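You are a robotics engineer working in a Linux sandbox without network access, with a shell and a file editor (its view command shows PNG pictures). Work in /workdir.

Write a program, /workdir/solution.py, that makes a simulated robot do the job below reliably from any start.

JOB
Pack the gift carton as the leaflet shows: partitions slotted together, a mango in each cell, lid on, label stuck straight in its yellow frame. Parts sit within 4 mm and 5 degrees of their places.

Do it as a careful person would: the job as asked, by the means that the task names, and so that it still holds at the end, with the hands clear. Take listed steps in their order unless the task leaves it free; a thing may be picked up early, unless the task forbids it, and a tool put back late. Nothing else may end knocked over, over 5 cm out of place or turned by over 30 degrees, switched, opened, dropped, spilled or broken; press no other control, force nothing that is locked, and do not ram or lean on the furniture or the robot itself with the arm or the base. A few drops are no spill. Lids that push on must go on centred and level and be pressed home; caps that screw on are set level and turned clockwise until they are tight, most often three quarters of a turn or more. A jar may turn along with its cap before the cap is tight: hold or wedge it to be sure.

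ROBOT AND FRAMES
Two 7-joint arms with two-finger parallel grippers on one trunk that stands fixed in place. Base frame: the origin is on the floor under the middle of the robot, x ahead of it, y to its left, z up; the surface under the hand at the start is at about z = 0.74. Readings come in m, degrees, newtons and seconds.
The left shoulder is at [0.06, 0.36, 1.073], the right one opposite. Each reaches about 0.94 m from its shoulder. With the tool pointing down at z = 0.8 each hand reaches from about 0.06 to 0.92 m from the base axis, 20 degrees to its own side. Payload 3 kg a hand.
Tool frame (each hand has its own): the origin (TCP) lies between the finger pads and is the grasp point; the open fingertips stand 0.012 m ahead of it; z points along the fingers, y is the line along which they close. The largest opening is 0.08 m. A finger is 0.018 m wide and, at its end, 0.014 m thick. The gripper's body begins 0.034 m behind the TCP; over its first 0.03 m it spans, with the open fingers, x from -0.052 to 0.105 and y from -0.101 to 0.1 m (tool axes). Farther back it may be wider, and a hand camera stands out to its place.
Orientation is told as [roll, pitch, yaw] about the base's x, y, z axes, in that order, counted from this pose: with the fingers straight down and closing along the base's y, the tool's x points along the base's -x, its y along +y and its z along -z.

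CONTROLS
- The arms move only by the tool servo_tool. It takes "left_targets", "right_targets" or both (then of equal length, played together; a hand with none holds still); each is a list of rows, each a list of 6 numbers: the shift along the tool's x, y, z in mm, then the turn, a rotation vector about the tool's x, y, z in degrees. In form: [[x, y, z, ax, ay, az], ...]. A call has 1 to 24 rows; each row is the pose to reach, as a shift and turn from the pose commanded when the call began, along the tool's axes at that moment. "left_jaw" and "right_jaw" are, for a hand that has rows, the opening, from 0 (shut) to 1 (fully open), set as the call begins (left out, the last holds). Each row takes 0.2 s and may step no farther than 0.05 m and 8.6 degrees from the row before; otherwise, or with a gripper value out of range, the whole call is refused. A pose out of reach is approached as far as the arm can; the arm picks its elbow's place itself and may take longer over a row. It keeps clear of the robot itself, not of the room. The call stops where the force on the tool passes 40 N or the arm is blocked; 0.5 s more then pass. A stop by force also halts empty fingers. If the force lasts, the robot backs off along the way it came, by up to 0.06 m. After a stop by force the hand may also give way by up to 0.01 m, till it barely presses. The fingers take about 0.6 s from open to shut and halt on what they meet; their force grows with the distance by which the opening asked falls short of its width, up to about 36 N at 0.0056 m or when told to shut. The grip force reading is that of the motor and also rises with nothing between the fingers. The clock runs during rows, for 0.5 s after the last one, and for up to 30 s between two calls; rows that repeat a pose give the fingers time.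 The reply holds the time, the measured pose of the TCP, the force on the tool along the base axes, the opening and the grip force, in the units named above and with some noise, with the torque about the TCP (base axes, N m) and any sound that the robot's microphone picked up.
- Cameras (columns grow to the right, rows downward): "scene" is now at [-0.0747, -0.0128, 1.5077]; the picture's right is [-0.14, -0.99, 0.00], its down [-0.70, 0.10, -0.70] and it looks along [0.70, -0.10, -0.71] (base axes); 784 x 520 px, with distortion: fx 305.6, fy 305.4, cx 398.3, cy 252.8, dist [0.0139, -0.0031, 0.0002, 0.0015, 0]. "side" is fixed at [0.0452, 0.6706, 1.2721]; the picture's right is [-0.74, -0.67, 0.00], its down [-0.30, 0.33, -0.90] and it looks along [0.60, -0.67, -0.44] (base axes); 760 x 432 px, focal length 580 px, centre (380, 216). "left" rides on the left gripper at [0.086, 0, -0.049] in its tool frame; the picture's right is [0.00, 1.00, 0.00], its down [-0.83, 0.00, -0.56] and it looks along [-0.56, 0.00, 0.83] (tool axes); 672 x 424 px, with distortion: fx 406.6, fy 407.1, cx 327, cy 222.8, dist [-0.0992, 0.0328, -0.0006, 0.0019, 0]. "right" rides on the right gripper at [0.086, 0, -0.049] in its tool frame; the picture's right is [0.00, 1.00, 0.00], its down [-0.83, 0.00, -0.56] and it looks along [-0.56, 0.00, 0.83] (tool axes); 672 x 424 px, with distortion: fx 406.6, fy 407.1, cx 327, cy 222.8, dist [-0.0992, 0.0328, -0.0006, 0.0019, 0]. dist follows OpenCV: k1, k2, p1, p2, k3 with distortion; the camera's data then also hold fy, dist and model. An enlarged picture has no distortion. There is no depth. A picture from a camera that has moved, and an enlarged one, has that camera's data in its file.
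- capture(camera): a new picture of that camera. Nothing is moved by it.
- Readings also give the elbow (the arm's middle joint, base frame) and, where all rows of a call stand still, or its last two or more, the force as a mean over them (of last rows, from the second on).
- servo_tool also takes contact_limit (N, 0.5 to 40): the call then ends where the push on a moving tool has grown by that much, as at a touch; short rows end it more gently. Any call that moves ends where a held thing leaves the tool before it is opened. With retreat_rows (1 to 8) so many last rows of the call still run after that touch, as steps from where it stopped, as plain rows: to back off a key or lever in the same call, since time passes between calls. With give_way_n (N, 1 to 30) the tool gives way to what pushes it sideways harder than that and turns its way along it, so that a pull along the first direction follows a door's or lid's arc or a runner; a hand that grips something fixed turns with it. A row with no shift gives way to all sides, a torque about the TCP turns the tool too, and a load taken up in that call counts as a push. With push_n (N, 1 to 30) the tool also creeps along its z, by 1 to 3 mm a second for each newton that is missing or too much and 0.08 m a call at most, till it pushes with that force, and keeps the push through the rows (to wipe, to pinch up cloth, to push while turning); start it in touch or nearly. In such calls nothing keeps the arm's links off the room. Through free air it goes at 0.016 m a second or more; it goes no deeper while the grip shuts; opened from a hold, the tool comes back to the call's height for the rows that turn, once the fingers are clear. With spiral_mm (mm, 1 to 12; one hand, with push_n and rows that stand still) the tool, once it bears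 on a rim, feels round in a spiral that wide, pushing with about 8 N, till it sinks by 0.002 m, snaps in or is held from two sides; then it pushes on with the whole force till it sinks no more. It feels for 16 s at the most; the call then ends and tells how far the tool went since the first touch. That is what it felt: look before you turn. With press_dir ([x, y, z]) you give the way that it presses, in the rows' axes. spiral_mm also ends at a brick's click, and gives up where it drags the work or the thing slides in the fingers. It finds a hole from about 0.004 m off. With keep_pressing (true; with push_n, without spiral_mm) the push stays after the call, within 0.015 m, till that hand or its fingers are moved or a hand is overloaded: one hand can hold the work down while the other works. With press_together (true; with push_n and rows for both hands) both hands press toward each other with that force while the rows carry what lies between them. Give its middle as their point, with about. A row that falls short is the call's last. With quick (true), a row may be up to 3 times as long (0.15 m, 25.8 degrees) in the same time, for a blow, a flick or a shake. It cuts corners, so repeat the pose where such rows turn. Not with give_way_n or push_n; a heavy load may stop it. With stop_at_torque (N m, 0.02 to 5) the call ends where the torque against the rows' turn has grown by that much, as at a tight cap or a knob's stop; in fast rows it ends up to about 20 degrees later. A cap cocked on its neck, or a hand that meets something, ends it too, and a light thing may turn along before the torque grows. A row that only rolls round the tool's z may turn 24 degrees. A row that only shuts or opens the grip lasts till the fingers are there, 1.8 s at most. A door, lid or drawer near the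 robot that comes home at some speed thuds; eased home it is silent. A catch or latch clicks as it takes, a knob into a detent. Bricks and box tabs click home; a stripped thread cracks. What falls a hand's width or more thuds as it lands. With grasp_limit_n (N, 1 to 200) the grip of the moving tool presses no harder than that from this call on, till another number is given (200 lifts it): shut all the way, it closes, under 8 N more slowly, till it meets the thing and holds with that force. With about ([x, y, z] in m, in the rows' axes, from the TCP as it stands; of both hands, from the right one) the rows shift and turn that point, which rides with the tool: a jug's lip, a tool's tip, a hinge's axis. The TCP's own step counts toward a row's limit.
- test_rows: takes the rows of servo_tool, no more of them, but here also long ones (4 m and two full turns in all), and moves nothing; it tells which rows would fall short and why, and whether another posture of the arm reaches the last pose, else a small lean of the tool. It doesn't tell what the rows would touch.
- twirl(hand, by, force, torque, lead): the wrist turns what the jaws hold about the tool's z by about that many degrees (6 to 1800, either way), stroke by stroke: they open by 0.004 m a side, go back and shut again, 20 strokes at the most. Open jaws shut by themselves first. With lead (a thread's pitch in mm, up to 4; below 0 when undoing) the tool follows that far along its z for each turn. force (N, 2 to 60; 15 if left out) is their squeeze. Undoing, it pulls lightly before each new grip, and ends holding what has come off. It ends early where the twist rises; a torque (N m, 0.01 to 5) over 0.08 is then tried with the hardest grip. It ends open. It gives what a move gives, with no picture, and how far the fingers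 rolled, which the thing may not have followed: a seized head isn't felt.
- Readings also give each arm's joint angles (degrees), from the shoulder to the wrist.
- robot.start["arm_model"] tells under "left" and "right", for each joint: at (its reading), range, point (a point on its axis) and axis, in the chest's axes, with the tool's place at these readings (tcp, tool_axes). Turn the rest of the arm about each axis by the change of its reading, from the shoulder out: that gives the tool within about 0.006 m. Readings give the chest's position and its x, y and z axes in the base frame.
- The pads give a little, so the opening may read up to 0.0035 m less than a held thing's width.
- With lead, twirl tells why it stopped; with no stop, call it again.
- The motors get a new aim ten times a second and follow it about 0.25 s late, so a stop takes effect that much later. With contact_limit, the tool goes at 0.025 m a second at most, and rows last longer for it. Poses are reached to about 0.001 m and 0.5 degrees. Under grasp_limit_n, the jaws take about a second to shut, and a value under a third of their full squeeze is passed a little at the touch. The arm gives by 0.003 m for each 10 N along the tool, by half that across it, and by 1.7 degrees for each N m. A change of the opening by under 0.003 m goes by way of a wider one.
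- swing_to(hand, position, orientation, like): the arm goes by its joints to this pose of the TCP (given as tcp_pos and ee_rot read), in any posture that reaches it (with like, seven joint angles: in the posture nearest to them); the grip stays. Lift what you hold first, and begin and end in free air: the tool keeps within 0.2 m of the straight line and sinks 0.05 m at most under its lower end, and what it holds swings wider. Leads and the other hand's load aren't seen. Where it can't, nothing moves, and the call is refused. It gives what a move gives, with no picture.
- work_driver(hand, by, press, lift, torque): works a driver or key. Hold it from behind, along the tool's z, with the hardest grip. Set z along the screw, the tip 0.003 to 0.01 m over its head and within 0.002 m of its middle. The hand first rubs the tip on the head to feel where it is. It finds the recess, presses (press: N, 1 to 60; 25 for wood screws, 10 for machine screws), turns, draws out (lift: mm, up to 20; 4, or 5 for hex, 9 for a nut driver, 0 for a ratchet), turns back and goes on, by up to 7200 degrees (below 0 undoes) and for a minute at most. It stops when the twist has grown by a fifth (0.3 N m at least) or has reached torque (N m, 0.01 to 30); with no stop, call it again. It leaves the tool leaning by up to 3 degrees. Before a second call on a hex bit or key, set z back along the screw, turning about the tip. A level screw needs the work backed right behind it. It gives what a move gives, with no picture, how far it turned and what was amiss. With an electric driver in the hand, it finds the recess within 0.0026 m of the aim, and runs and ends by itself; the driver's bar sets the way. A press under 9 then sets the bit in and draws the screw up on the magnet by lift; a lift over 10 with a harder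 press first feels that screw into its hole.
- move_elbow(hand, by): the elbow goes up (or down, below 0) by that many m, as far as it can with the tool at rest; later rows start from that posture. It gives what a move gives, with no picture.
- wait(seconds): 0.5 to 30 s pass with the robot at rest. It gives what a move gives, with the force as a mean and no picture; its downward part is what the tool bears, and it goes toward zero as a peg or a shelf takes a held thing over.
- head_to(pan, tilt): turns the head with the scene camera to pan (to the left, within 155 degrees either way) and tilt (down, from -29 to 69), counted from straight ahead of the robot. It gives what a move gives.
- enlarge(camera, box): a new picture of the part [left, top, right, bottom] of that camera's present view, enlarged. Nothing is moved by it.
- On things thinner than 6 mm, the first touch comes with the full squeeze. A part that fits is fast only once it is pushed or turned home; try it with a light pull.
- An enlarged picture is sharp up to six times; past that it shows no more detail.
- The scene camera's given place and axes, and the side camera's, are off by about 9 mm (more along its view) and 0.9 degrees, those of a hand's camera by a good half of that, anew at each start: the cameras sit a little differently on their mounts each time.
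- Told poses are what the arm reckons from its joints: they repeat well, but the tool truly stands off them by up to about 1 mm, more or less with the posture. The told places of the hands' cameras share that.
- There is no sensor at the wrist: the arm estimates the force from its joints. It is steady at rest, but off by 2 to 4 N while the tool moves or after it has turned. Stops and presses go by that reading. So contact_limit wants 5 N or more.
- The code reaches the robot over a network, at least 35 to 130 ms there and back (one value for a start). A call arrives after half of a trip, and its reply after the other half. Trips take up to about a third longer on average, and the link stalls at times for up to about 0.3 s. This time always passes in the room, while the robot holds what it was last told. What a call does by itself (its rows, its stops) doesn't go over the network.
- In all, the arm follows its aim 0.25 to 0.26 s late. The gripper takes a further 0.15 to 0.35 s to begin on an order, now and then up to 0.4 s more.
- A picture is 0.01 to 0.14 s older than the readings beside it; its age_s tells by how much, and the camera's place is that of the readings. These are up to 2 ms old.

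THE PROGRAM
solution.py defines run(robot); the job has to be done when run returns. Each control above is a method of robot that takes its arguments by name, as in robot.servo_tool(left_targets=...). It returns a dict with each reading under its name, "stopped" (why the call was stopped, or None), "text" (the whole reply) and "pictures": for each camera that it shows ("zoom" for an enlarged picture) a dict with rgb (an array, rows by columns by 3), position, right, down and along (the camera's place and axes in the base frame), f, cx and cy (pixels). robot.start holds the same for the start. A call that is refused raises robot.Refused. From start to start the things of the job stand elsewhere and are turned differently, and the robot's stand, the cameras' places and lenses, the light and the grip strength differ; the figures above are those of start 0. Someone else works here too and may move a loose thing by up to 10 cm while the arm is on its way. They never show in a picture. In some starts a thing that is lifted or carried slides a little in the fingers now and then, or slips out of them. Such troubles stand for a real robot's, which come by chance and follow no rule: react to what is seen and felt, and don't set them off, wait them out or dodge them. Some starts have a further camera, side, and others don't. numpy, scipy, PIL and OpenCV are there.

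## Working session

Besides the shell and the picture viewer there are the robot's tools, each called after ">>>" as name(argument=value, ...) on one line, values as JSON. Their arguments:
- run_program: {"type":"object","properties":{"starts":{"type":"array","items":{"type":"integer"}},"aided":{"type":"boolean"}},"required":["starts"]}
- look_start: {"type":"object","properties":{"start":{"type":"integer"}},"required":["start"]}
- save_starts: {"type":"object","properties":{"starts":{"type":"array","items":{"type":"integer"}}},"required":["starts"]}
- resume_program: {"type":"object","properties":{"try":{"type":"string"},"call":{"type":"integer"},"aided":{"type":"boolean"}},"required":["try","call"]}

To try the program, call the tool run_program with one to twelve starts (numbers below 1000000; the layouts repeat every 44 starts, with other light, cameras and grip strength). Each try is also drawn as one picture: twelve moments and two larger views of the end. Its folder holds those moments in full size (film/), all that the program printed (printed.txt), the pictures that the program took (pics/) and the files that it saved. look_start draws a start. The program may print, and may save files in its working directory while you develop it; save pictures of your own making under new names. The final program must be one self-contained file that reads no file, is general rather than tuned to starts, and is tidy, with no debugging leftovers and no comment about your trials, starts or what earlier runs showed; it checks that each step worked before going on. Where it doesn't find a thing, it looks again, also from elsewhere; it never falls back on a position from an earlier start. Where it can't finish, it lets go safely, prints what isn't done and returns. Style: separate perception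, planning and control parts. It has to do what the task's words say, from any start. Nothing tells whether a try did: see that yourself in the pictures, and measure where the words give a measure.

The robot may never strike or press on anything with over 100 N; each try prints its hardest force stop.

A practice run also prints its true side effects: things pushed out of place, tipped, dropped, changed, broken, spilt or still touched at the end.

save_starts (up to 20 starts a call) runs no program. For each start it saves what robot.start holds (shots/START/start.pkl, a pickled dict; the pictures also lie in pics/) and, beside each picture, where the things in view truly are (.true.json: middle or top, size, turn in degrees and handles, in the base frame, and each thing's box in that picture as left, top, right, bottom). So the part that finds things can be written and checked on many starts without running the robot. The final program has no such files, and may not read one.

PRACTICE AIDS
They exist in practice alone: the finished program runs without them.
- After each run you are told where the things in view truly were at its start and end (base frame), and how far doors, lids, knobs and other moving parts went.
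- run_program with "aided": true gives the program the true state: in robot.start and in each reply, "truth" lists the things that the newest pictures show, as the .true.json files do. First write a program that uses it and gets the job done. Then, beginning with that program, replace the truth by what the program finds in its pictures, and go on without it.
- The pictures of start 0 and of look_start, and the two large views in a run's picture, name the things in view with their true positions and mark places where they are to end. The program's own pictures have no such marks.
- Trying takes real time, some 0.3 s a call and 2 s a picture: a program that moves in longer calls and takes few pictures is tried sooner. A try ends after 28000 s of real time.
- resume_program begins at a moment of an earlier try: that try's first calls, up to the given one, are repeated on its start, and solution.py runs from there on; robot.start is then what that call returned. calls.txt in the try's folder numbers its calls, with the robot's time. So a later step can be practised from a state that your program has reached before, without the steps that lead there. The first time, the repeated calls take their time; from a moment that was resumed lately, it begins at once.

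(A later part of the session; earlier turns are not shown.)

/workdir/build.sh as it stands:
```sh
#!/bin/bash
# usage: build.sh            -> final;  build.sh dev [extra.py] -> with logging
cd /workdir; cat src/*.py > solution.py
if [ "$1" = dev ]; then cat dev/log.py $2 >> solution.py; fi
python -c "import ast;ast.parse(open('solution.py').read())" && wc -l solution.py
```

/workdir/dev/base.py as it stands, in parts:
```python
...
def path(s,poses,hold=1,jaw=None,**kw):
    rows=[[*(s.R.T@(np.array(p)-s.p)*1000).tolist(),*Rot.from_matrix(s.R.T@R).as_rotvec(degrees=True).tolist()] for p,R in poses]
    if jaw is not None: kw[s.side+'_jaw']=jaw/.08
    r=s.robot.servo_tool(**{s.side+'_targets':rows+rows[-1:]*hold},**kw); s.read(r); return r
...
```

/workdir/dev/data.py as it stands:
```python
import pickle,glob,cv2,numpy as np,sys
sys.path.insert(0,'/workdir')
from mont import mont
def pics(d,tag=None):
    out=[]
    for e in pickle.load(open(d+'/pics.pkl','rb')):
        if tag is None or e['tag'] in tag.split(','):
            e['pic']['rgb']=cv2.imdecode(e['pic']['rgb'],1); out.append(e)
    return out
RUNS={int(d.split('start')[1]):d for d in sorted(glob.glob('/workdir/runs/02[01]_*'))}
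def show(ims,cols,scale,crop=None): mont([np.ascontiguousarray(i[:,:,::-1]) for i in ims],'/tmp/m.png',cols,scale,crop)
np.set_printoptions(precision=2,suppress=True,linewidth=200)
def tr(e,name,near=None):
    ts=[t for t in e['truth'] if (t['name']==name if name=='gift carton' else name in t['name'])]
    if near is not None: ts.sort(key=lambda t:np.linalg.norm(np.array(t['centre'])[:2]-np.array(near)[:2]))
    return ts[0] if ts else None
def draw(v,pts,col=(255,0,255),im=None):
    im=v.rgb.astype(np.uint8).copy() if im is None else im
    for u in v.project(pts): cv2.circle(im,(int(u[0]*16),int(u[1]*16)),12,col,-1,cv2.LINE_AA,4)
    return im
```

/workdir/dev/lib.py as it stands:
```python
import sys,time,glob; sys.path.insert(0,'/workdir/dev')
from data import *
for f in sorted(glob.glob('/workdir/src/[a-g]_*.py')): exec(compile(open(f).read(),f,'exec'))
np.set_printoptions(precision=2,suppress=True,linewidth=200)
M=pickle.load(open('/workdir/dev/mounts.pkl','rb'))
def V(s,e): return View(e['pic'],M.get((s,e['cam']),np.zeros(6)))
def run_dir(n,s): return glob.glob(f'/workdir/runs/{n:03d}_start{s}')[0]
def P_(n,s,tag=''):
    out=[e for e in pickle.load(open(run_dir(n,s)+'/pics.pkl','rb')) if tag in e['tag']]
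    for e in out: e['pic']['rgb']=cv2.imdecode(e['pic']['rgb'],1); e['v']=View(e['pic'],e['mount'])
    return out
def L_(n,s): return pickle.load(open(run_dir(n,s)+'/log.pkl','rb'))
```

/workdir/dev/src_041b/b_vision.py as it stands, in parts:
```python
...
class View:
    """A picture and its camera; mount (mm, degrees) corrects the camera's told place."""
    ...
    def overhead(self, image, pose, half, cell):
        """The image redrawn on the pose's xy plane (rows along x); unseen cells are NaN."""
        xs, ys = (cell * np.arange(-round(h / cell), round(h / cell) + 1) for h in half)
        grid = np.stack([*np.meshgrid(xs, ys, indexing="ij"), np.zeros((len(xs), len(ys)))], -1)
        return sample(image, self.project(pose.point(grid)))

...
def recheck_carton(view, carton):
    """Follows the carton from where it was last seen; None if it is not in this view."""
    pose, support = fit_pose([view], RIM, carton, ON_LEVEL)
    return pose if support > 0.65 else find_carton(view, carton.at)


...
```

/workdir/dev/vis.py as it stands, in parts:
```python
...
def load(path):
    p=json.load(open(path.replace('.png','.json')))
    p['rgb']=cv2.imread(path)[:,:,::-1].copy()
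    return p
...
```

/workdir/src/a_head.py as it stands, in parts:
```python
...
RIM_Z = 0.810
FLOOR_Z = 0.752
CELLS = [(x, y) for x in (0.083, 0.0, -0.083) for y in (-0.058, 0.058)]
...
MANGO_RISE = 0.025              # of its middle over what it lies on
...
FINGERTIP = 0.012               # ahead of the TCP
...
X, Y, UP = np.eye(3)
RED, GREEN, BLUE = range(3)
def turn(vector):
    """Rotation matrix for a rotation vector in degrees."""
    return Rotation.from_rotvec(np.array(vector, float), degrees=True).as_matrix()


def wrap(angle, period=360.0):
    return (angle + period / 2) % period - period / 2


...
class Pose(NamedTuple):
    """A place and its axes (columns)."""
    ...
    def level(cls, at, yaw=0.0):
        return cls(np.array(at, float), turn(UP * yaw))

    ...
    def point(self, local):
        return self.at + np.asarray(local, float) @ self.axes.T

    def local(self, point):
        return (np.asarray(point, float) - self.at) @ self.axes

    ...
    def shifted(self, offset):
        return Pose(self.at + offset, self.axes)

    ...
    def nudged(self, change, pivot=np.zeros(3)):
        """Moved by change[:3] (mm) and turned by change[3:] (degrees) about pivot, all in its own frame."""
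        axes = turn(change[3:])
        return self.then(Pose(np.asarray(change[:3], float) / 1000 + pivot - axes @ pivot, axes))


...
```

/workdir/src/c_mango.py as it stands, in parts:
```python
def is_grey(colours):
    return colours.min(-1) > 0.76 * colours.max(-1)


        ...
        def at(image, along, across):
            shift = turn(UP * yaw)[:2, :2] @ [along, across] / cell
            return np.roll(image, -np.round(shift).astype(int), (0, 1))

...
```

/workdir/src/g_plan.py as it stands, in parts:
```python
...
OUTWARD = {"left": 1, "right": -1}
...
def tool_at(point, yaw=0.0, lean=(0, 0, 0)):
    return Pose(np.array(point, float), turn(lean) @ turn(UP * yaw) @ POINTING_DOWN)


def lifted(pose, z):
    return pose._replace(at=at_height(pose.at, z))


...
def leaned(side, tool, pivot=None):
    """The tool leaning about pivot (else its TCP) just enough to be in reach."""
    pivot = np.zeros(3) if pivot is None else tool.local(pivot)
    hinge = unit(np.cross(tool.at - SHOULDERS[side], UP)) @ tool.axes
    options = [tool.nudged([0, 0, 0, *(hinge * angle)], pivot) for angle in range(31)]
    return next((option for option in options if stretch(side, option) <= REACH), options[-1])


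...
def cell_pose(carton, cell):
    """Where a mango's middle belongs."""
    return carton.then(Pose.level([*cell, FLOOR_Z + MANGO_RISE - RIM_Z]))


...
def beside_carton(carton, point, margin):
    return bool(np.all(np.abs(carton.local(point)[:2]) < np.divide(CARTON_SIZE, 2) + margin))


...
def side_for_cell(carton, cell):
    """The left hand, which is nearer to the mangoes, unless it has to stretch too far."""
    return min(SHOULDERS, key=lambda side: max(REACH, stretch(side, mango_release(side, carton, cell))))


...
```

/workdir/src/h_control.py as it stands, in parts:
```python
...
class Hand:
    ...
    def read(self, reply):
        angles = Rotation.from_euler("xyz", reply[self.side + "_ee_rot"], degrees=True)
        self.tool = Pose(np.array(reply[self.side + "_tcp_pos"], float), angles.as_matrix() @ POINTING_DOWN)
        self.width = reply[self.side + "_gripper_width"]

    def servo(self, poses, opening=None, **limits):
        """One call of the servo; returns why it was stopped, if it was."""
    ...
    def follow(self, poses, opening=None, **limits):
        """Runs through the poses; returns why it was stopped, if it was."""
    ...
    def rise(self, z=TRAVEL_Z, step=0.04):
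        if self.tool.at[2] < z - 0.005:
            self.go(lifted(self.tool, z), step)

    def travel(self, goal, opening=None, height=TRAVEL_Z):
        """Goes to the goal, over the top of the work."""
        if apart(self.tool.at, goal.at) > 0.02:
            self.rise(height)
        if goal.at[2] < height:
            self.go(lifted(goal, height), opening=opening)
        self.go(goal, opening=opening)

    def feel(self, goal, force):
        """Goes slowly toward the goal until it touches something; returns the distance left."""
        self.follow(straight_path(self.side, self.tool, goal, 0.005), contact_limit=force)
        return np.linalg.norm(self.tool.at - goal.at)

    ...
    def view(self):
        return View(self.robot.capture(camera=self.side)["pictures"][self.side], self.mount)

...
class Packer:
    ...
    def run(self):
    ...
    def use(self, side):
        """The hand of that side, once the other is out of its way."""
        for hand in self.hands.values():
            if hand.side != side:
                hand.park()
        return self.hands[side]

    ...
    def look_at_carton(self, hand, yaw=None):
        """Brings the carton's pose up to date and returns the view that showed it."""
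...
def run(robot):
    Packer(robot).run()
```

```bash
cd /workdir; ls start0 start0/pics; python - <<'E'
import json,glob
f=glob.glob('shots/*/pics/*scene*.true.json')[0]; d=json.load(open(f)); 
for t in (d if isinstance(d,list) else d.get('things',d)): print(str(t)[:260]) if ('mango' not in t['name'] or t['centre'][0]<.6) else 0
E
```

```text
start0:
pics

start0/pics:
000_left.json
000_left.png
000_right.json
000_right.png
000_scene.json
000_scene.png
000_side.json
000_side.png
{'name': 'two-slot partition', 'centre': [0.645, 0.055, 0.774], 'size': [0.244, 0.003, 0.052], 'yaw': 0.0, 'tilt': 0, 'foot_top_z': [0.748, 0.8], 'box': [307, 209, 316, 293]}
{'name': 'one-slot partition', 'centre': [0.645, 0.09, 0.774], 'size': [0.229, 0.003, 0.052], 'yaw': 0.0, 'tilt': 0, 'foot_top_z': [0.748, 0.8], 'box': [294, 212, 301, 293]}
{'name': 'one-slot partition', 'centre': [0.645, 0.125, 0.774], 'size': [0.229, 0.003, 0.052], 'yaw': 0.0, 'tilt': 0, 'foot_top_z': [0.748, 0.8], 'box': [280, 214, 286, 296]}
{'name': 'gift mango', 'centre': [0.535, 0.195, 0.773], 'size': [0.098, 0.055, 0.052], 'yaw': 2.0, 'tilt': 16, 'foot_top_z': [0.739, 0.806], 'box': [237, 274, 265, 311]}
{'name': 'gift mango', 'centre': [0.536, 0.294, 0.773], 'size': [0.098, 0.055, 0.052], 'yaw': 175.0, 'tilt': 16, 'foot_top_z': [0.739, 0.806], 'box': [188, 282, 219, 319]}
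{'name': 'gift mango', 'centre': [0.434, 0.058, 0.765], 'size': [0.098, 0.055, 0.052], 'yaw': 133.0, 'tilt': 10, 'foot_top_z': [0.732, 0.797], 'box': [295, 303, 332, 341]}
{'name': 'carton lid', 'centre': [0.507, -0.421, 0.774], 'size': [0.246, 0.261, 0.053], 'yaw': 140.0, 'tilt': 0, 'foot_top_z': [0.748, 0.801], 'box': [443, 214, 582, 329]}
{'name': 'class label', 'centre': [0.797, -0.41, 0.808], 'size': [0.07, 0.044, 0.0], 'yaw': -90.0, 'tilt': 0, 'foot_top_z': [0.808, 0.809], 'box': [460, 172, 489, 185]}
{'name': 'gift carton', 'centre': [0.645, -0.11, 0.779], 'size': [0.237, 0.252, 0.062], 'yaw': -90.0, 'tilt': 0, 'foot_top_z': [0.748, 0.81], 'box': [325, 191, 436, 292]}
{'name': 'gift carton board', 'centre': [0.645, -0.11, 0.774], 'size': [0.9, 0.36, 0.068], 'yaw': -90.0, 'tilt': 0, 'foot_top_z': [0.74, 0.808], 'box': [182, 172, 550, 337]}
{'name': 'folded orange t-shirt', 'centre': [0.643, 0.508, 0.769], 'size': [0.286, 0.372, 0.02], 'yaw': -89.0, 'tilt': 0, 'foot_top_z': [0.76, 0.779], 'box': [21, 226, 187, 353]}
{'name': 'folded orange t-shirt', 'centre': [0.637, 0.513, 0.75], 'size': [0.286, 0.372, 0.02], 'yaw': -91.0, 'tilt': 0, 'foot_top_z': [0.74, 0.76], 'box': [21, 234, 188, 360]}
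{'name': 'gift carton leaflet', 'centre': [0.941, -0.111, 0.873], 'size': [0.42, 0.193, 0.265], 'yaw': -91.0, 'tilt': 0, 'foot_top_z': [0.74, 1.005], 'box': [275, 81, 437, 208]}
```

View /workdir/start0/pics/000_scene.png

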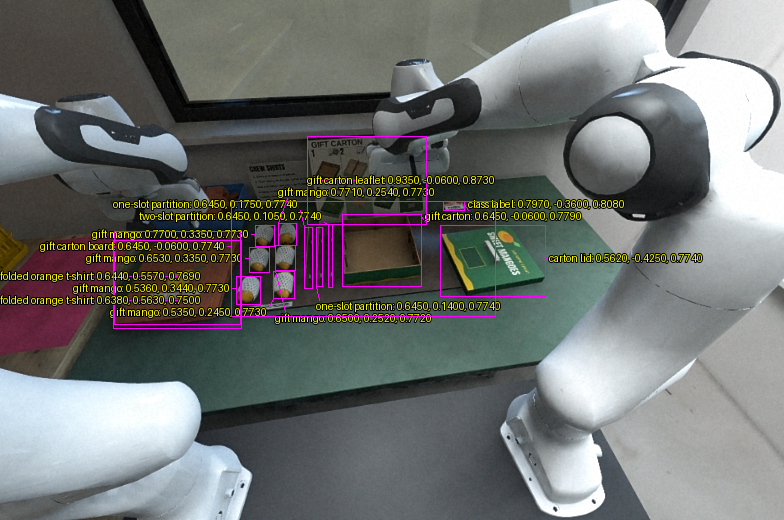

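```bash
cd /workdir/dev; cat > t32.py <<'E'
from lib import *
import os
R=pickle.load(open('/tmp/walls.pkl','rb')); keep={}
for r in R:
    if len(r['ms'])>=5: keep.setdefault((r['n'],r['s']),[]).append(r)
D=[]
for (n,s),rs in keep.items():
    P={e['call']:e for e in pickle.load(open(run_dir(n,s)+'/pics.pkl','rb'))}
    for r in rs[:3]:
        e=P[r['call']]; two=[t for t in e['truth'] if t['name']=='two-slot partition'][0]
        D.append(dict(n=n,s=s,call=r['call'],cam=e['cam'],pic=e['pic'],mount=e['mount'],c=r['c'],ms=r['ms'],two=two))
pickle.dump(D,open('/workdir/dev/cells.pkl','wb')); print(len(D),len({d['s'] for d in D}))
E
python t32.py; cat > t33.py <<'E'
from lib import *
D=pickle.load(open('/workdir/dev/cells.pkl','rb'))
for d in D: d['pic']['rgb']=cv2.imdecode(d['pic']['rgb'],1); d['v']=View(d['pic'],d['mount']); d['c']=Pose(*d['c'])
def truth(d):
    c=Pose.level(d['two']['centre'],wrap(d['two']['yaw'],180)); out={}
    for t in d['ms']:
        p=c.local(t['centre'])[:2]; cell=min(CELLS,key=lambda k:np.hypot(*(p-k)))
        if t['centre'][2]<.781: out[cell]=np.r_[(p-cell)*1000,wrap(t['yaw']-c.yaw+90,180),np.sign(-t['yaw'])]
    return out
def evaluate(f,verbose=True):
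    rows=[]
    for d in D:
        for cell,t in truth(d).items():
            m=f(d['v'],cell_pose(d['c'],cell)); rows.append((*cell,*t,*(m if m is not None else [np.nan]*3),d['s'],d['cam']=='left'))
    A=np.array(rows); E=A[:,6:9]-A[:,2:5]; print(len(A),'none',np.isnan(E[:,0]).sum(),'rms',np.sqrt(np.nanmean(E**2,0)),'p99',np.nanpercentile(abs(E),99,axis=0))
    if verbose:
      for cell in CELLS:
        for stem in (1,-1):
            k=(A[:,0]==cell[0])&(A[:,1]==cell[1])&(A[:,5]==stem)&(A[:,10]>0)
            if k.sum()>3: print(cell,stem,k.sum(),np.nanmean(E[k],0),np.nanstd(E[k],0))
    return A,E
def net_pose(view, cell, rise=MANGO_RISE/3):
    step, half = 0.001, (0.04, 0.052)
    top = np.nan_to_num(view.overhead(view.rgb, cell.shifted(UP * rise), half, step))
    white = np.pad(is_grey(top) & (top[..., BLUE] > 0.45 * np.percentile(top[..., BLUE], 90)), 8)
    net = ndimage.binary_opening(ndimage.binary_closing(white, iterations=4), iterations=5)[8:-8, 8:-8]
    if not net.any(): return None
    m=cv2.moments(net.T.astype(np.uint8)); return m['m10']/m['m00']-40,m['m01']/m['m00']-52,wrap(math.degrees(math.atan2(2*m['mu11'],m['mu20']-m['mu02']))/2-90,180)
if __name__=='__main__':
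    evaluate(net_pose)
    ims=[]
    for d in [d for d in D if d['s'] in (153,158,160)][::3]:
        ims.append(np.nan_to_num(d['v'].overhead(d['v'].rgb,d['c'].shifted(UP*(FLOOR_Z+MANGO_RISE+.008-RIM_Z)),(.13,.125),.0006)).astype(np.uint8))
    show(ims,3,1)
E
python t33.py
```

```text
118 40
655 none 0 rms [ 1.07  4.4  15.03] p99 [ 2.6   9.2  27.54]
(0.083, -0.058) 1 118 [-1.03 -4.82 20.65] [0.92 1.63 3.38]
(0.083, 0.058) 1 110 [-0.88 -1.89 22.39] [0.92 0.94 3.43]
(0.083, 0.058) -1 8 [-1.07 -3.6  21.01] [1.02 1.36 3.14]
(0.0, -0.058) 1 115 [-0.81 -4.74 10.81] [0.7  1.   3.62]
(0.0, 0.058) 1 118 [-0.59 -2.1  11.36] [0.67 1.12 2.85]
(-0.083, -0.058) 1 114 [-0.32 -6.3   1.71] [0.56 1.32 3.25]
(-0.083, 0.058) 1 65 [-0.56 -3.06  4.84] [0.78 1.52 3.35]
(-0.083, 0.058) -1 4 [-0.34 -3.82 14.86] [0.67 0.12 4.11]
```

View /tmp/m.png

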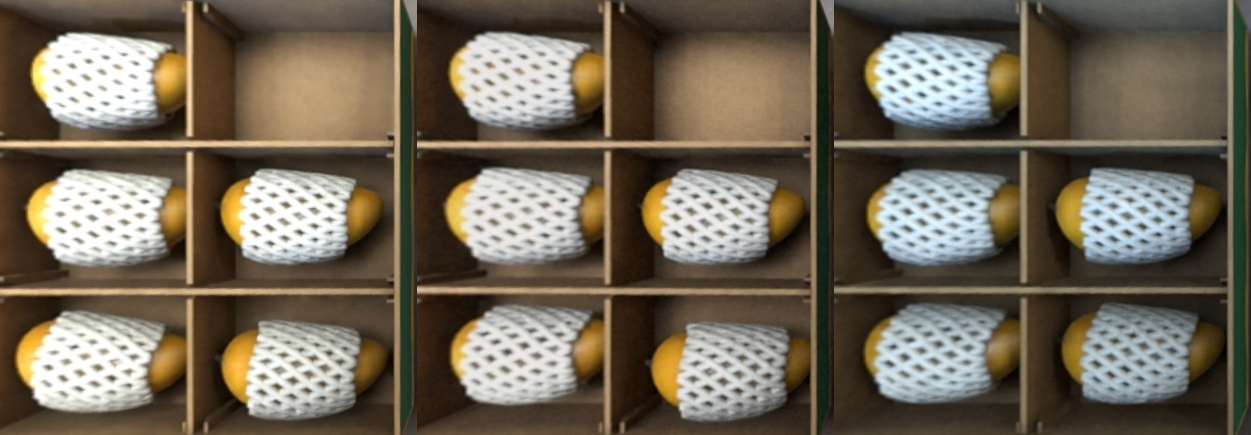

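```bash
cd /workdir/dev; cat > rm.py <<'E'
# python rm.py RUN START body.py : state of a dev run at centre_mangoes
from lib import *
import subprocess
n,s=int(sys.argv[1]),int(sys.argv[2]); P=P_(n,s)
m={e['cam']:e['mount'].tolist() for e in P}
e=[e for e in P if 'centre_mangoes' in e['tag']][0]; c=Pose(*e['carton'])
open('/tmp/x.py','w').write(f"""
def _restore(packer):
    for k,v in {m}.items(): packer.hands[k].mount=np.array(v)
    packer.carton=packer.bench=Pose.level({c.at.tolist()},{c.yaw})
def _true(packer):
    T=[r for t,r in packer.robot.log if 'truth' in r][-1]['truth']; t=[t for t in T if t['name']=='two-slot partition'][0]; c=Pose.level(t['centre'],wrap(t['yaw'],180)); out={{}}
    for t in T:
        if 'mango' in t['name']:
            p=c.local(t['centre'])[:2]; cell=min(CELLS,key=lambda k:np.hypot(*(p-k))); out[cell]=np.r_[(p-cell)*1000,wrap(t['yaw']-c.yaw+90,180),t['tilt']].round().astype(int)
    return out
"""+open(sys.argv[3]).read())
print(e['call'],[ (e['call']) for e in P if 'centre' in e['tag']])
subprocess.run(['/workdir/build.sh','dev','/tmp/x.py'])
E
cat > r_v.py <<'E'
def _main(packer):
    _restore(packer); packer.look_at_carton(packer.use('left')); print(*_true(packer).values())
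    for rnd in range(2):
      for cell,(x,y,yaw,_) in _true(packer).items():
        if np.hypot(x,y)<3 and abs(yaw)<4: continue
        hand=packer.use(side_for_cell(packer.carton,cell)); home=cell_pose(packer.carton,cell)
        def tool(x,y,yaw): 
            p=home.nudged([x,y,0,0,0,yaw]); return leaned(hand.side,tool_at(p.at+UP*(0.0197+FINGERTIP),p.yaw-90*OUTWARD[hand.side]))
        a,b=tool(np.clip(x,-3,3),y,yaw*.7),tool(0,-.3*y,-.3*yaw)
        hand.travel(a.shifted(UP*.04),opening=.036); left=hand.feel(a.shifted(-UP*.008),6); t1=_true(packer)[cell]
        b=lifted(b,hand.tool.at[2]); st=hand.follow([Pose(a.at*[1,1,0]*(1-k)+b.at*[1,1,0]*k+UP*b.at[2],turn(UP*k*wrap(b.yaw-a.yaw))@a.axes) for k in np.linspace(0,1,9)[1:]],push_n=5); t2=_true(packer)[cell]
        hand.rise(); hand.servo([hand.tool]*4)
        print(cell,hand.side,[x,y,yaw].__repr__().replace('np.int64',''),'left',round(left*1000),t1,t2,_true(packer)[cell],st)
    c=packer.carton; packer.look_at_carton(packer.use('left')); print((packer.carton.at-c.at).round(4),*_true(packer).values())
E
python rm.py 57 153 r_v.py
```

```text
2014 solution.py
286 [286, 307]
```

>>> resume_program(try="057_start153", call=286, aided=true)

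```text
start 153: the program ran to its end; ended at 570 s after 54 calls; force stops 0; side effects: none; picture: runs/059_start153/film.png
truly, at the start (base frame, m): two-slot partition middle [0.695, 0.105, 0.774], turned 0.0 degrees; one-slot partition middle [0.695, 0.14, 0.774], turned 0.0 degrees; one-slot partition middle [0.695, 0.175, 0.774], turned 0.0 degrees; gift mango middle [0.585, 0.245, 0.773], turned 2.0 degrees; gift mango middle [0.586, 0.344, 0.773], turned 175.0 degrees; gift mango middle [0.7, 0.252, 0.772], turned -4.0 degrees; gift mango middle [0.703, 0.335, 0.773], turned 1.0 degrees; gift mango middle [0.821, 0.254, 0.773], turned -178.0 degrees; gift mango middle [0.82, 0.335, 0.773], turned -4.0 degrees; carton lid middle [0.567, -0.373, 0.774], turned -131.0 degrees; class label middle [0.847, -0.36, 0.808], turned -90.0 degrees; gift carton middle [0.695, -0.06, 0.779], turned -90.0 degrees; gift carton board middle [0.695, -0.06, 0.774], turned -90.0 degrees; gift carton leaflet middle [0.985, -0.06, 0.873], turned -90.0 degrees; folded orange t-shirt middle [0.694, 0.557, 0.769], turned -89.0 degrees; folded orange t-shirt middle [0.688, 0.563, 0.75], turned -91.0 degrees
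truly, at the end (base frame, m): two-slot partition middle [0.694, -0.06, 0.778], turned 0.0 degrees; one-slot partition middle [0.735, -0.059, 0.778], turned -90.0 degrees; one-slot partition middle [0.652, -0.06, 0.778], turned -90.0 degrees; gift mango middle [0.779, -0.122, 0.776], turned -90.0 degrees; gift mango middle [0.783, -0.001, 0.776], turned -93.0 degrees; gift mango middle [0.694, -0.117, 0.776], turned -90.0 degrees; gift mango middle [0.693, -0.004, 0.777], turned -90.0 degrees; gift mango middle [0.609, -0.002, 0.777], turned -88.0 degrees; gift mango middle [0.611, -0.118, 0.777], turned -91.0 degrees; carton lid middle [0.567, -0.373, 0.774], turned -131.0 degrees; class label middle [0.847, -0.36, 0.808], turned -90.0 degrees; gift carton middle [0.693, -0.059, 0.779], turned -90.0 degrees; gift carton board middle [0.695, -0.06, 0.774], turned -90.0 degrees; gift carton leaflet middle [0.985, -0.06, 0.873], turned -90.0 degrees
[ 6 -7 -5  7] [11 -1 -2  7] [1 0 0 7] [ 0 -3 -1 16] [  5  -8 -16  16] [ 0  0 -1 16]
(0.083, -0.058) right [(6), (-7), (-5)] left 8 [ 6 -7 -6  7] [ 2 -5 -2  7] [ 3 -5 -1  7] None
(0.083, 0.058) right [(11), (-1), (-2)] left 8 [11 -1 -2  7] [ 8  0 -2  7] [ 8  0 -2  7] None
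(0.0, 0.058) left [(0), (-3), (-1)] left 7 [ 0 -3 -1 16] [-1 -2  0 16] [-1 -2  0 16] None
(-0.083, 0.058) left [(5), (-8), (-16)] left 9 [  4  -7 -15  16] [ 0  0  3 12] [-1 -1  4 16] None
(0.083, -0.058) right [(2), (-4), (-1)] left 7 [ 3 -5 -1  7] [ 2 -4  0  7] [ 2 -4  0  7] None
(0.083, 0.058) right [(7), (0), (-2)] left 7 [ 8  0 -3  7] [ 6  0 -3  7] [ 6  1 -3  7] None
(-0.083, 0.058) left [(-1), (-1), (4)] left 7 [-2 -1  4 16] [-2  0  2 16] [-2  0  2 16] None
[-0.0007  0.0004  0.    ] [ 2 -4  0  7] [ 6  1 -3  7] [0 1 0 7] [-1 -2  0 16] [-2  0  2 16] [ 0  0 -1 16]
```

```bash
cd /workdir/dev; cat > t34.py <<'E'
from t33 import *
WAYS=np.array([turn(UP*a)[:2,0] for a in range(0,360,10)])
def reach_seen(view,cell):
    step, half = 0.0005, (0.04, 0.058)
    top = np.nan_to_num(view.overhead(view.rgb, cell.shifted(UP*.008), half, step))
    white = np.pad(is_grey(top) & (top[..., BLUE] > 0.45 * np.percentile(top[..., BLUE], 90)), 16).astype(np.uint8)
    disc=lambda n: cv2.getStructuringElement(cv2.MORPH_ELLIPSE,(n,n))
    net = cv2.morphologyEx(cv2.morphologyEx(white,cv2.MORPH_CLOSE,disc(15)),cv2.MORPH_OPEN,disc(21))[16:-16,16:-16]
    pieces,count=ndimage.label(net)
    if not count: return None
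    net=pieces==np.argmax(np.bincount(pieces.ravel())[1:])+1
    return ((np.argwhere(net)*step-half)@WAYS.T).max(0)
def barrel(p):
    s1,s2,r1,r0,r2,z1,z2,low=p; s=np.linspace(s1,s2,9); r=np.polyval(np.polyfit([s1,0,s2],[r1,r0,r2],2),s); z=np.linspace(z1,z2,9)
    a=np.radians(np.linspace(-low,180+low,21))
    return np.stack([s[:,None]+0*a,r[:,None]*np.cos(a),z[:,None]+r[:,None]*np.sin(a)],-1).reshape(-1,3)/1000
def reach_model(view,cell,pts,x,y,yaw,stem):
    eye=cell.local(view.camera.at); q=Pose.level([x/1000,y/1000,0],yaw-90*stem).point(pts)
    q=eye+(q-eye)*((.008-eye[2])/(q[:,2:]-eye[2]))
    return (q[:,:2]@WAYS.T).max(0)
S=[(d['v'],cell_pose(d['c'],cell),t,cell) for d in D for cell,t in truth(d).items()]
S=[(*s,reach_seen(s[0],s[1])) for s in S]; S=[s for s in S if s[-1] is not None]
def res(p): 
    pts=barrel(p); return np.concatenate([(reach_model(v,c,pts,*t)-seen)*1000 for v,c,t,_,seen in S[::3]])
f=least_squares(res,[-28,30,21,28,23,0,0,20],loss='soft_l1'); print(len(S),f.x,np.std(f.fun)); print(f.fun.reshape(-1,36).mean(0).round(1))
pts=barrel(f.x); good=[]
def fit(view,cell):
    seen=reach_seen(view,cell)
    if seen is None: return None
    fs=[least_squares(lambda c:(reach_model(view,cell,pts,*c[:3],stem)-seen)*1000+c[3],np.zeros(4),loss='soft_l1',f_scale=.7) for stem in (1,-1)]
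    b=min(fs,key=lambda f:f.cost); good.append((b.cost,b.x[3],fs[0].cost-fs[1].cost)); return b.x[:3]
A,E=evaluate(fit); G=np.array(good); print(np.percentile(G,[0,1,50,99,100],axis=0))
for k in np.argsort(-abs(E[:,2]))[:6]: print(A[k],G[k])
E
python t34.py
```

```text
655 [-28.    26.04  21.79  29.48  29.02  -2.71  -2.84 -16.31] 2.1757816738724047
[ 0.6  0.6  1.2  2.3  3.1  3.4  3.3  2.9  2.1 -1.6 -1.8 -1.8 -1.7 -1.8 -2.  -2.3 -2.5 -0.8 -0.3 -0.4 -0.1  0.2  0.4  0.6  0.7  0.7  0.6  0.4 -0.8 -1.6 -1.8 -1.5 -1.  -0.3  0.3  0.4]
655 none 0 rms [1.25 1.49 3.8 ] p99 [2.92 5.64 4.28]
(0.083, -0.058) 1 118 [-1.28  0.67  3.21] [0.93 1.64 0.91]
(0.083, 0.058) 1 110 [-0.53  0.4   1.35] [0.89 0.84 7.62]
(0.083, 0.058) -1 8 [ 0.07 -3.36 -0.72] [1.13 1.13 1.97]
(0.0, -0.058) 1 115 [-1.12  0.59  2.39] [0.76 0.86 0.82]
(0.0, 0.058) 1 118 [-0.88  0.11  0.73] [0.78 1.   0.9 ]
(-0.083, -0.058) 1 114 [-0.67 -1.02  1.83] [0.59 1.4  0.81]
(-0.083, 0.058) 1 65 [-1.23 -0.54  1.02] [0.75 1.47 1.02]
(-0.083, 0.058) -1 4 [-0.2  -3.68  1.08] [0.55 0.23 1.7 ]
[[  6.62  -1.76 -49.77]
 [  7.94  -1.31 -47.06]
 [ 21.16   0.05 -27.2 ]
 [ 32.78   1.24  19.7 ]
 [ 51.52   1.58  29.87]]
[  0.08   0.06   4.    14.   -45.     1.     4.87  12.03  34.42  51.     1.  ] [49.56  0.19  7.04]
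[  0.08  -0.06  -0.11  -3.93  -1.     1.    -0.73  -3.31   4.48 155.     1.  ] [ 31.23   0.76 -27.32]
[ 0.08  0.06 -7.    1.   -2.    1.   -6.11  0.88  3.02 60.    1.  ] [ 34.63   0.02 -23.92]
[ 0.08 -0.06 -0.   -1.    1.    1.   -1.26 -1.33  5.39 32.    1.  ] [ 31.51   0.66 -25.32]
[ 0.08 -0.06 -1.   -8.   -2.    1.   -2.42 -5.75  2.35 48.    1.  ] [ 30.26   1.02 -27.35]
[ 0.   -0.06  1.    2.   -4.    1.    0.08  3.22  0.31 48.    1.  ] [ 28.46   0.26 -23.21]
```

```bash
cd /workdir/dev; cat > t32.py <<'E'
from lib import *
import os
from multiprocessing import Pool
def job(d):
    n,s=int(d.split('/')[-1][:3]),int(d.split('start')[-1]); out=[]
    P=[e for e in pickle.load(open(d+'/pics.pkl','rb')) if any(k+'/look_at_carton' in e['tag'] for k in ('centre_mangoes','close_lid','pack_mangoes')) and e.get('carton')]
    for cam in ('left','right'):
      for e in [e for e in P if e['cam']==cam][-2:]:
        png=e['pic']['rgb']; v=View(dict(e['pic'],rgb=cv2.imdecode(png,1)),e['mount']); c=recheck_carton(v,Pose(*e['carton']))
        if not c: continue
        ms=[t for t in e['truth'] if 'mango' in t['name'] and beside_carton(c,t['centre'],0)]; two=[t for t in e['truth'] if t['name']=='two-slot partition']
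        if len(ms)>=2 and two: out.append(dict(n=n,s=s,call=e['call'],cam=cam,pic=e['pic'],mount=e['mount'],c=tuple(c),ms=ms,two=two[0]))
    return out
if __name__=='__main__':
    D=sum(Pool(8).map(job,[d for d in sorted(glob.glob('/workdir/runs/*')) if os.path.exists(d+'/pics.pkl') and 30<=int(d.split('/')[-1][:3])<58]),[])
    pickle.dump(D,open('/workdir/dev/cells.pkl','wb')); print(len(D),len({d['s'] for d in D}),sum(d['cam']=='right' for d in D))
E
python t32.py; cat > t35.py <<'E'
src=open('t34.py').read(); exec(src[:src.index('def barrel')]); exec(src[src.index('def reach_model'):src.index('S=[(d')])
S=[(d['v'],cell_pose(d['c'],cell),t,cell,d['cam']) for d in D for cell,t in truth(d).items() if (cell[1]>0)==(d['cam']=='left') and abs(t[2])<25]
S=[(*s,reach_seen(s[0],s[1])) for s in S]; S=[s for s in S if s[-1] is not None]
a=np.radians(np.linspace(0,180,19))
def rings(p):
    return np.vstack([np.stack([s+k*r*np.cos(a)+q*r*np.sin(a),c+r*np.cos(a),z+r*np.sin(a)],1) for s,c,z,r,k,q in np.reshape(p,(-1,6))])/1000
for name,p0,free in (('full',[-28,0,0,22,0,0, 0,0,0,29,0,0, 26,0,0,27,0,0],[1,1,1,1,1,1, 1,1,1,1,0,0, 1,1,1,1,1,1]),('plain',[-28,0,0,22,0,0, 0,0,0,29,0,0, 26,0,0,27,0,0],[1,1,1,1,0,0, 1,1,1,1,0,0, 1,1,1,1,0,0])):
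    p0=np.array(p0,float); free=np.array(free)>0
    def P(x): p=p0.copy(); p[free]=x; return p
    def res(x): pts=rings(P(x)); return np.concatenate([(reach_model(v,c,pts,*t)-seen)*1000 for v,c,t,_,_,seen in S[::2]]+[(x-p0[free])*.3])
    f=least_squares(res,p0[free],loss='soft_l1'); print(name,len(S),np.std(f.fun)); print(P(f.x).reshape(-1,6)); pts=rings(P(f.x)); rows=[]
    for v,c,t,cell,cam,seen in S:
        fs=[least_squares(lambda k:(reach_model(v,c,pts,*k[:3],stem)-seen)*1000+k[3],np.zeros(4),loss='soft_l1',f_scale=.7) for stem in (1,-1)]
        b=int(fs[1].cost<fs[0].cost); rows.append((*cell,t[3],(1,-1)[b]==t[3],*(fs[b].x[:3]-t[:3]),fs[b].cost))
    A=np.array(rows); print('stem ok',A[:,3].mean(),'rms',np.sqrt((A[:,4:7]**2).mean(0)),'p99',np.percentile(abs(A[:,4:8]),99,axis=0))
    for cell in CELLS:
        for stem in (1,-1):
            k=(A[:,0]==cell[0])&(A[:,1]==cell[1])&(A[:,2]==stem)
            if k.sum()>2: print(cell,stem,k.sum(),A[k,4:7].mean(0),A[k,4:7].std(0))
E
python t35.py
```

```text
121 29 49
full 323 1.5950519721332372
[[-28.46  -1.24   4.42  20.89   0.08   0.04]
 [ -0.34  -0.46   3.33  28.12   0.     0.  ]
 [ 24.78  -0.83   5.46  26.59   0.07  -0.03]]
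stem ok 1.0 rms [0.9  1.22 1.34] p99 [ 2.24  5.07  4.28 33.53]
(0.083, -0.058) 1 49 [-0.44  0.44  1.08] [0.99 0.98 2.07]
(0.083, 0.058) 1 66 [-0.67  0.05 -0.28] [0.87 0.71 0.85]
(0.083, 0.058) -1 4 [-1.5  -0.16 -0.44] [0.35 0.88 0.16]
(0.0, -0.058) 1 43 [ 0.11  0.84 -0.45] [0.65 0.89 0.94]
(0.0, 0.058) 1 70 [-0.09 -0.1   0.18] [0.69 1.12 0.79]
(-0.083, -0.058) 1 33 [ 0.64 -0.54 -0.94] [0.55 1.44 0.81]
(-0.083, 0.058) 1 54 [ 0.46 -0.76  0.72] [0.68 1.52 1.12]
(-0.083, 0.058) -1 3 [-0.65 -1.11  1.42] [0.36 0.12 1.71]
plain 323 1.7360009460688286
[[-28.55  -2.81   3.74  20.57   0.     0.  ]
 [ -4.21  -0.46   3.62  27.85   0.     0.  ]
 [ 24.45   0.3    4.84  26.64   0.     0.  ]]
stem ok 1.0 rms [0.87 1.22 3.16] p99 [ 2.13  5.24  5.88 32.73]
(0.083, -0.058) 1 49 [-0.31  0.27 -2.09] [1.   0.98 1.9 ]
(0.083, 0.058) 1 66 [-0.54 -0.06 -3.48] [0.89 0.72 0.84]
(0.083, 0.058) -1 4 [-1.45 -0.12 -3.46] [0.35 0.86 0.36]
(0.0, -0.058) 1 43 [ 0.11  0.71 -3.71] [0.66 0.89 0.78]
(0.0, 0.058) 1 70 [-0.08 -0.13 -2.94] [0.71 1.12 0.82]
(-0.083, -0.058) 1 33 [ 0.54 -0.51 -3.28] [0.54 1.53 1.14]
(-0.083, 0.058) 1 54 [ 0.36 -0.69 -1.83] [0.68 1.58 1.03]
(-0.083, 0.058) -1 3 [-0.67 -0.81 -1.69] [0.38 0.16 1.63]
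```

```bash
cd /workdir; wc -l src/*.py; cat build.sh; ls dev | head -150; cat src/a_head.py
```

```text
  129 src/a_head.py
  255 src/b_vision.py
  134 src/c_mango.py
   90 src/d_partition.py
  161 src/d_stray.py
   90 src/e_lid.py
  439 src/g_plan.py
  664 src/h_control.py
 1962 total
#!/bin/bash
# usage: build.sh            -> final;  build.sh dev [extra.py] -> with logging
cd /workdir; cat src/*.py > solution.py
if [ "$1" = dev ]; then cat dev/log.py $2 >> solution.py; fi
python -c "import ast;ast.parse(open('solution.py').read())" && wc -l solution.py
ana.py
base.py
cells.pkl
clean.py
data.py
e1.py
e2.py
e3.py
e4.py
e5.py
e6.py
e7.py
e8.py
ed.py
lib.py
log.py
lt.py
mk.sh
mkres.py
mounts.pkl
mv.py
r_back.py
r_cyc.py
r_drag.py
r_lab2.py
r_label.py
r_pick.py
r_rel.py
r_rel2.py
r_v.py
rm.py
rs.py
sl.py
src_033
src_041b
t1.py
t10.py
t11.py
t12.py
t13.py
t14.py
t15.py
t16.py
t17.py
t18.py
t19.py
t2.py
t20.py
t21.py
t22.py
t23.py
t3.py
t30.py
t31.py
t32.py
t33.py
t34.py
t35.py
t4.py
t5.py
t6.py
t7.py
t8.py
t9.py
v_label.py
vis.py
x_all.py
x_drop.py
x_label.py
x_mango.py
x_part.py
x_roll.py
x_square.py
"""Packs the gift carton: partitions, six mangoes, lid, label.

The file has four parts: the measures of the things, perception (pictures in, poses out),
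planning (poses in, tool poses out) and control (the only part that talks to the robot).
Lengths are in metres and angles in degrees unless a name says otherwise.
"""
import copy
import itertools
import math
from typing import NamedTuple

import cv2
import numpy as np
from scipy import ndimage
from scipy.optimize import least_squares
from scipy.spatial.transform import Rotation

# ======================================================================================
# Measures of the things and of the robot
# ======================================================================================

TABLE_Z = 0.740
BOARD_Z = 0.748

CARTON_SIZE = (0.252, 0.237)    # outer rim; x runs along the two-slot partition
RIM_Z = 0.810
FLOOR_Z = 0.752
CELLS = [(x, y) for x in (0.083, 0.0, -0.083) for y in (-0.058, 0.058)]

TWO_SLOT, ONE_SLOT = 0.244, 0.229    # lengths of the partitions
PARTITION_HEIGHT = 0.052
PARTITION_THICKNESS = 0.003
SLOT_OFFSET = 0.0415            # of each slot from the middle of the two-slot partition
SEATS = (None, SLOT_OFFSET, -SLOT_OFFSET)   # in the leaflet's order: the two-slot partition, then the cross ones
PEG_OFFSET, PEG_HEIGHT = 0.083, 0.014       # of the rack's pegs, from the middle of a partition in it

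MANGO_SIZE = (0.098, 0.055)
MANGO_RISE = 0.025              # of its middle over what it lies on
MANGO_CENTROID = 0.003          # from its middle toward the stem
OUTLINE_RISE = 0.0035           # of its outline over its middle, seen askew from above

LID_SIZE = (0.261, 0.246)       # x runs from the frame to the handle, y along the handle
LID_DEPTH = 0.029
CLOSED_Z = 0.813                # the lid's top when it is home
HANDLE_RISE = 0.016             # of the grip on the handle over the lid's top
FRAME_SIZE = (0.0588, 0.0848)   # middle of the yellow line
FRAME_OFFSET = -0.066           # along the lid's x

LABEL_SIZE = (0.044, 0.070)     # x points to the red band, y to the overhanging tab
LABEL_Z = 0.8085                # on its stand
LABEL_FOLD = 0.0467             # from its far end to where a held label bends
LABEL_OVERHANGS = (0.027, -0.004)   # of the tab and of the other end, past the stand

FINGERTIP = 0.012               # ahead of the TCP
FULL_OPENING = 0.08
CAMERA_IN_TOOL = np.array([0.086, 0.0, -0.049])
SHOULDERS = {"left": np.array([0.06, 0.36, 1.073]), "right": np.array([0.06, -0.36, 1.073])}

X, Y, UP = np.eye(3)
RED, GREEN, BLUE = range(3)


def turn(vector):
    """Rotation matrix for a rotation vector in degrees."""
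    return Rotation.from_rotvec(np.array(vector, float), degrees=True).as_matrix()


def wrap(angle, period=360.0):
    return (angle + period / 2) % period - period / 2


def unit(vector):
    return vector / np.linalg.norm(vector, axis=-1, keepdims=True)


def at_height(point, z):
    return np.array([point[0], point[1], z])


def apart(first, second):
    """Horizontal distance between two points."""
    return math.hypot(first[0] - second[0], first[1] - second[1])


class Pose(NamedTuple):
    """A place and its axes (columns)."""
    at: np.ndarray
    axes: np.ndarray

    @classmethod
    def level(cls, at, yaw=0.0):
        return cls(np.array(at, float), turn(UP * yaw))

    @property
    def yaw(self):
        return math.degrees(math.atan2(self.axes[1, 0], self.axes[0, 0]))

    @property
    def tilt(self):
        return math.degrees(math.acos(min(1.0, abs(self.axes[2, 2]))))

    def point(self, local):
        return self.at + np.asarray(local, float) @ self.axes.T

    def local(self, point):
        return (np.asarray(point, float) - self.at) @ self.axes

    def then(self, other):
        return Pose(self.point(other.at), self.axes @ other.axes)

    def inverse(self):
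        return Pose(self.local(np.zeros(3)), self.axes.T)

    def shifted(self, offset):
        return Pose(self.at + offset, self.axes)

    def mirrored(self, sign):
        """With its y reversed if the sign is negative."""
        return Pose(self.at, self.axes * [1, np.sign(sign), 1])

    def nudged(self, change, pivot=np.zeros(3)):
        """Moved by change[:3] (mm) and turned by change[3:] (degrees) about pivot, all in its own frame."""
        axes = turn(change[3:])
        return self.then(Pose(np.asarray(change[:3], float) / 1000 + pivot - axes @ pivot, axes))


def level_at(pose, z):
    return Pose.level(at_height(pose.at, z), pose.yaw)
```

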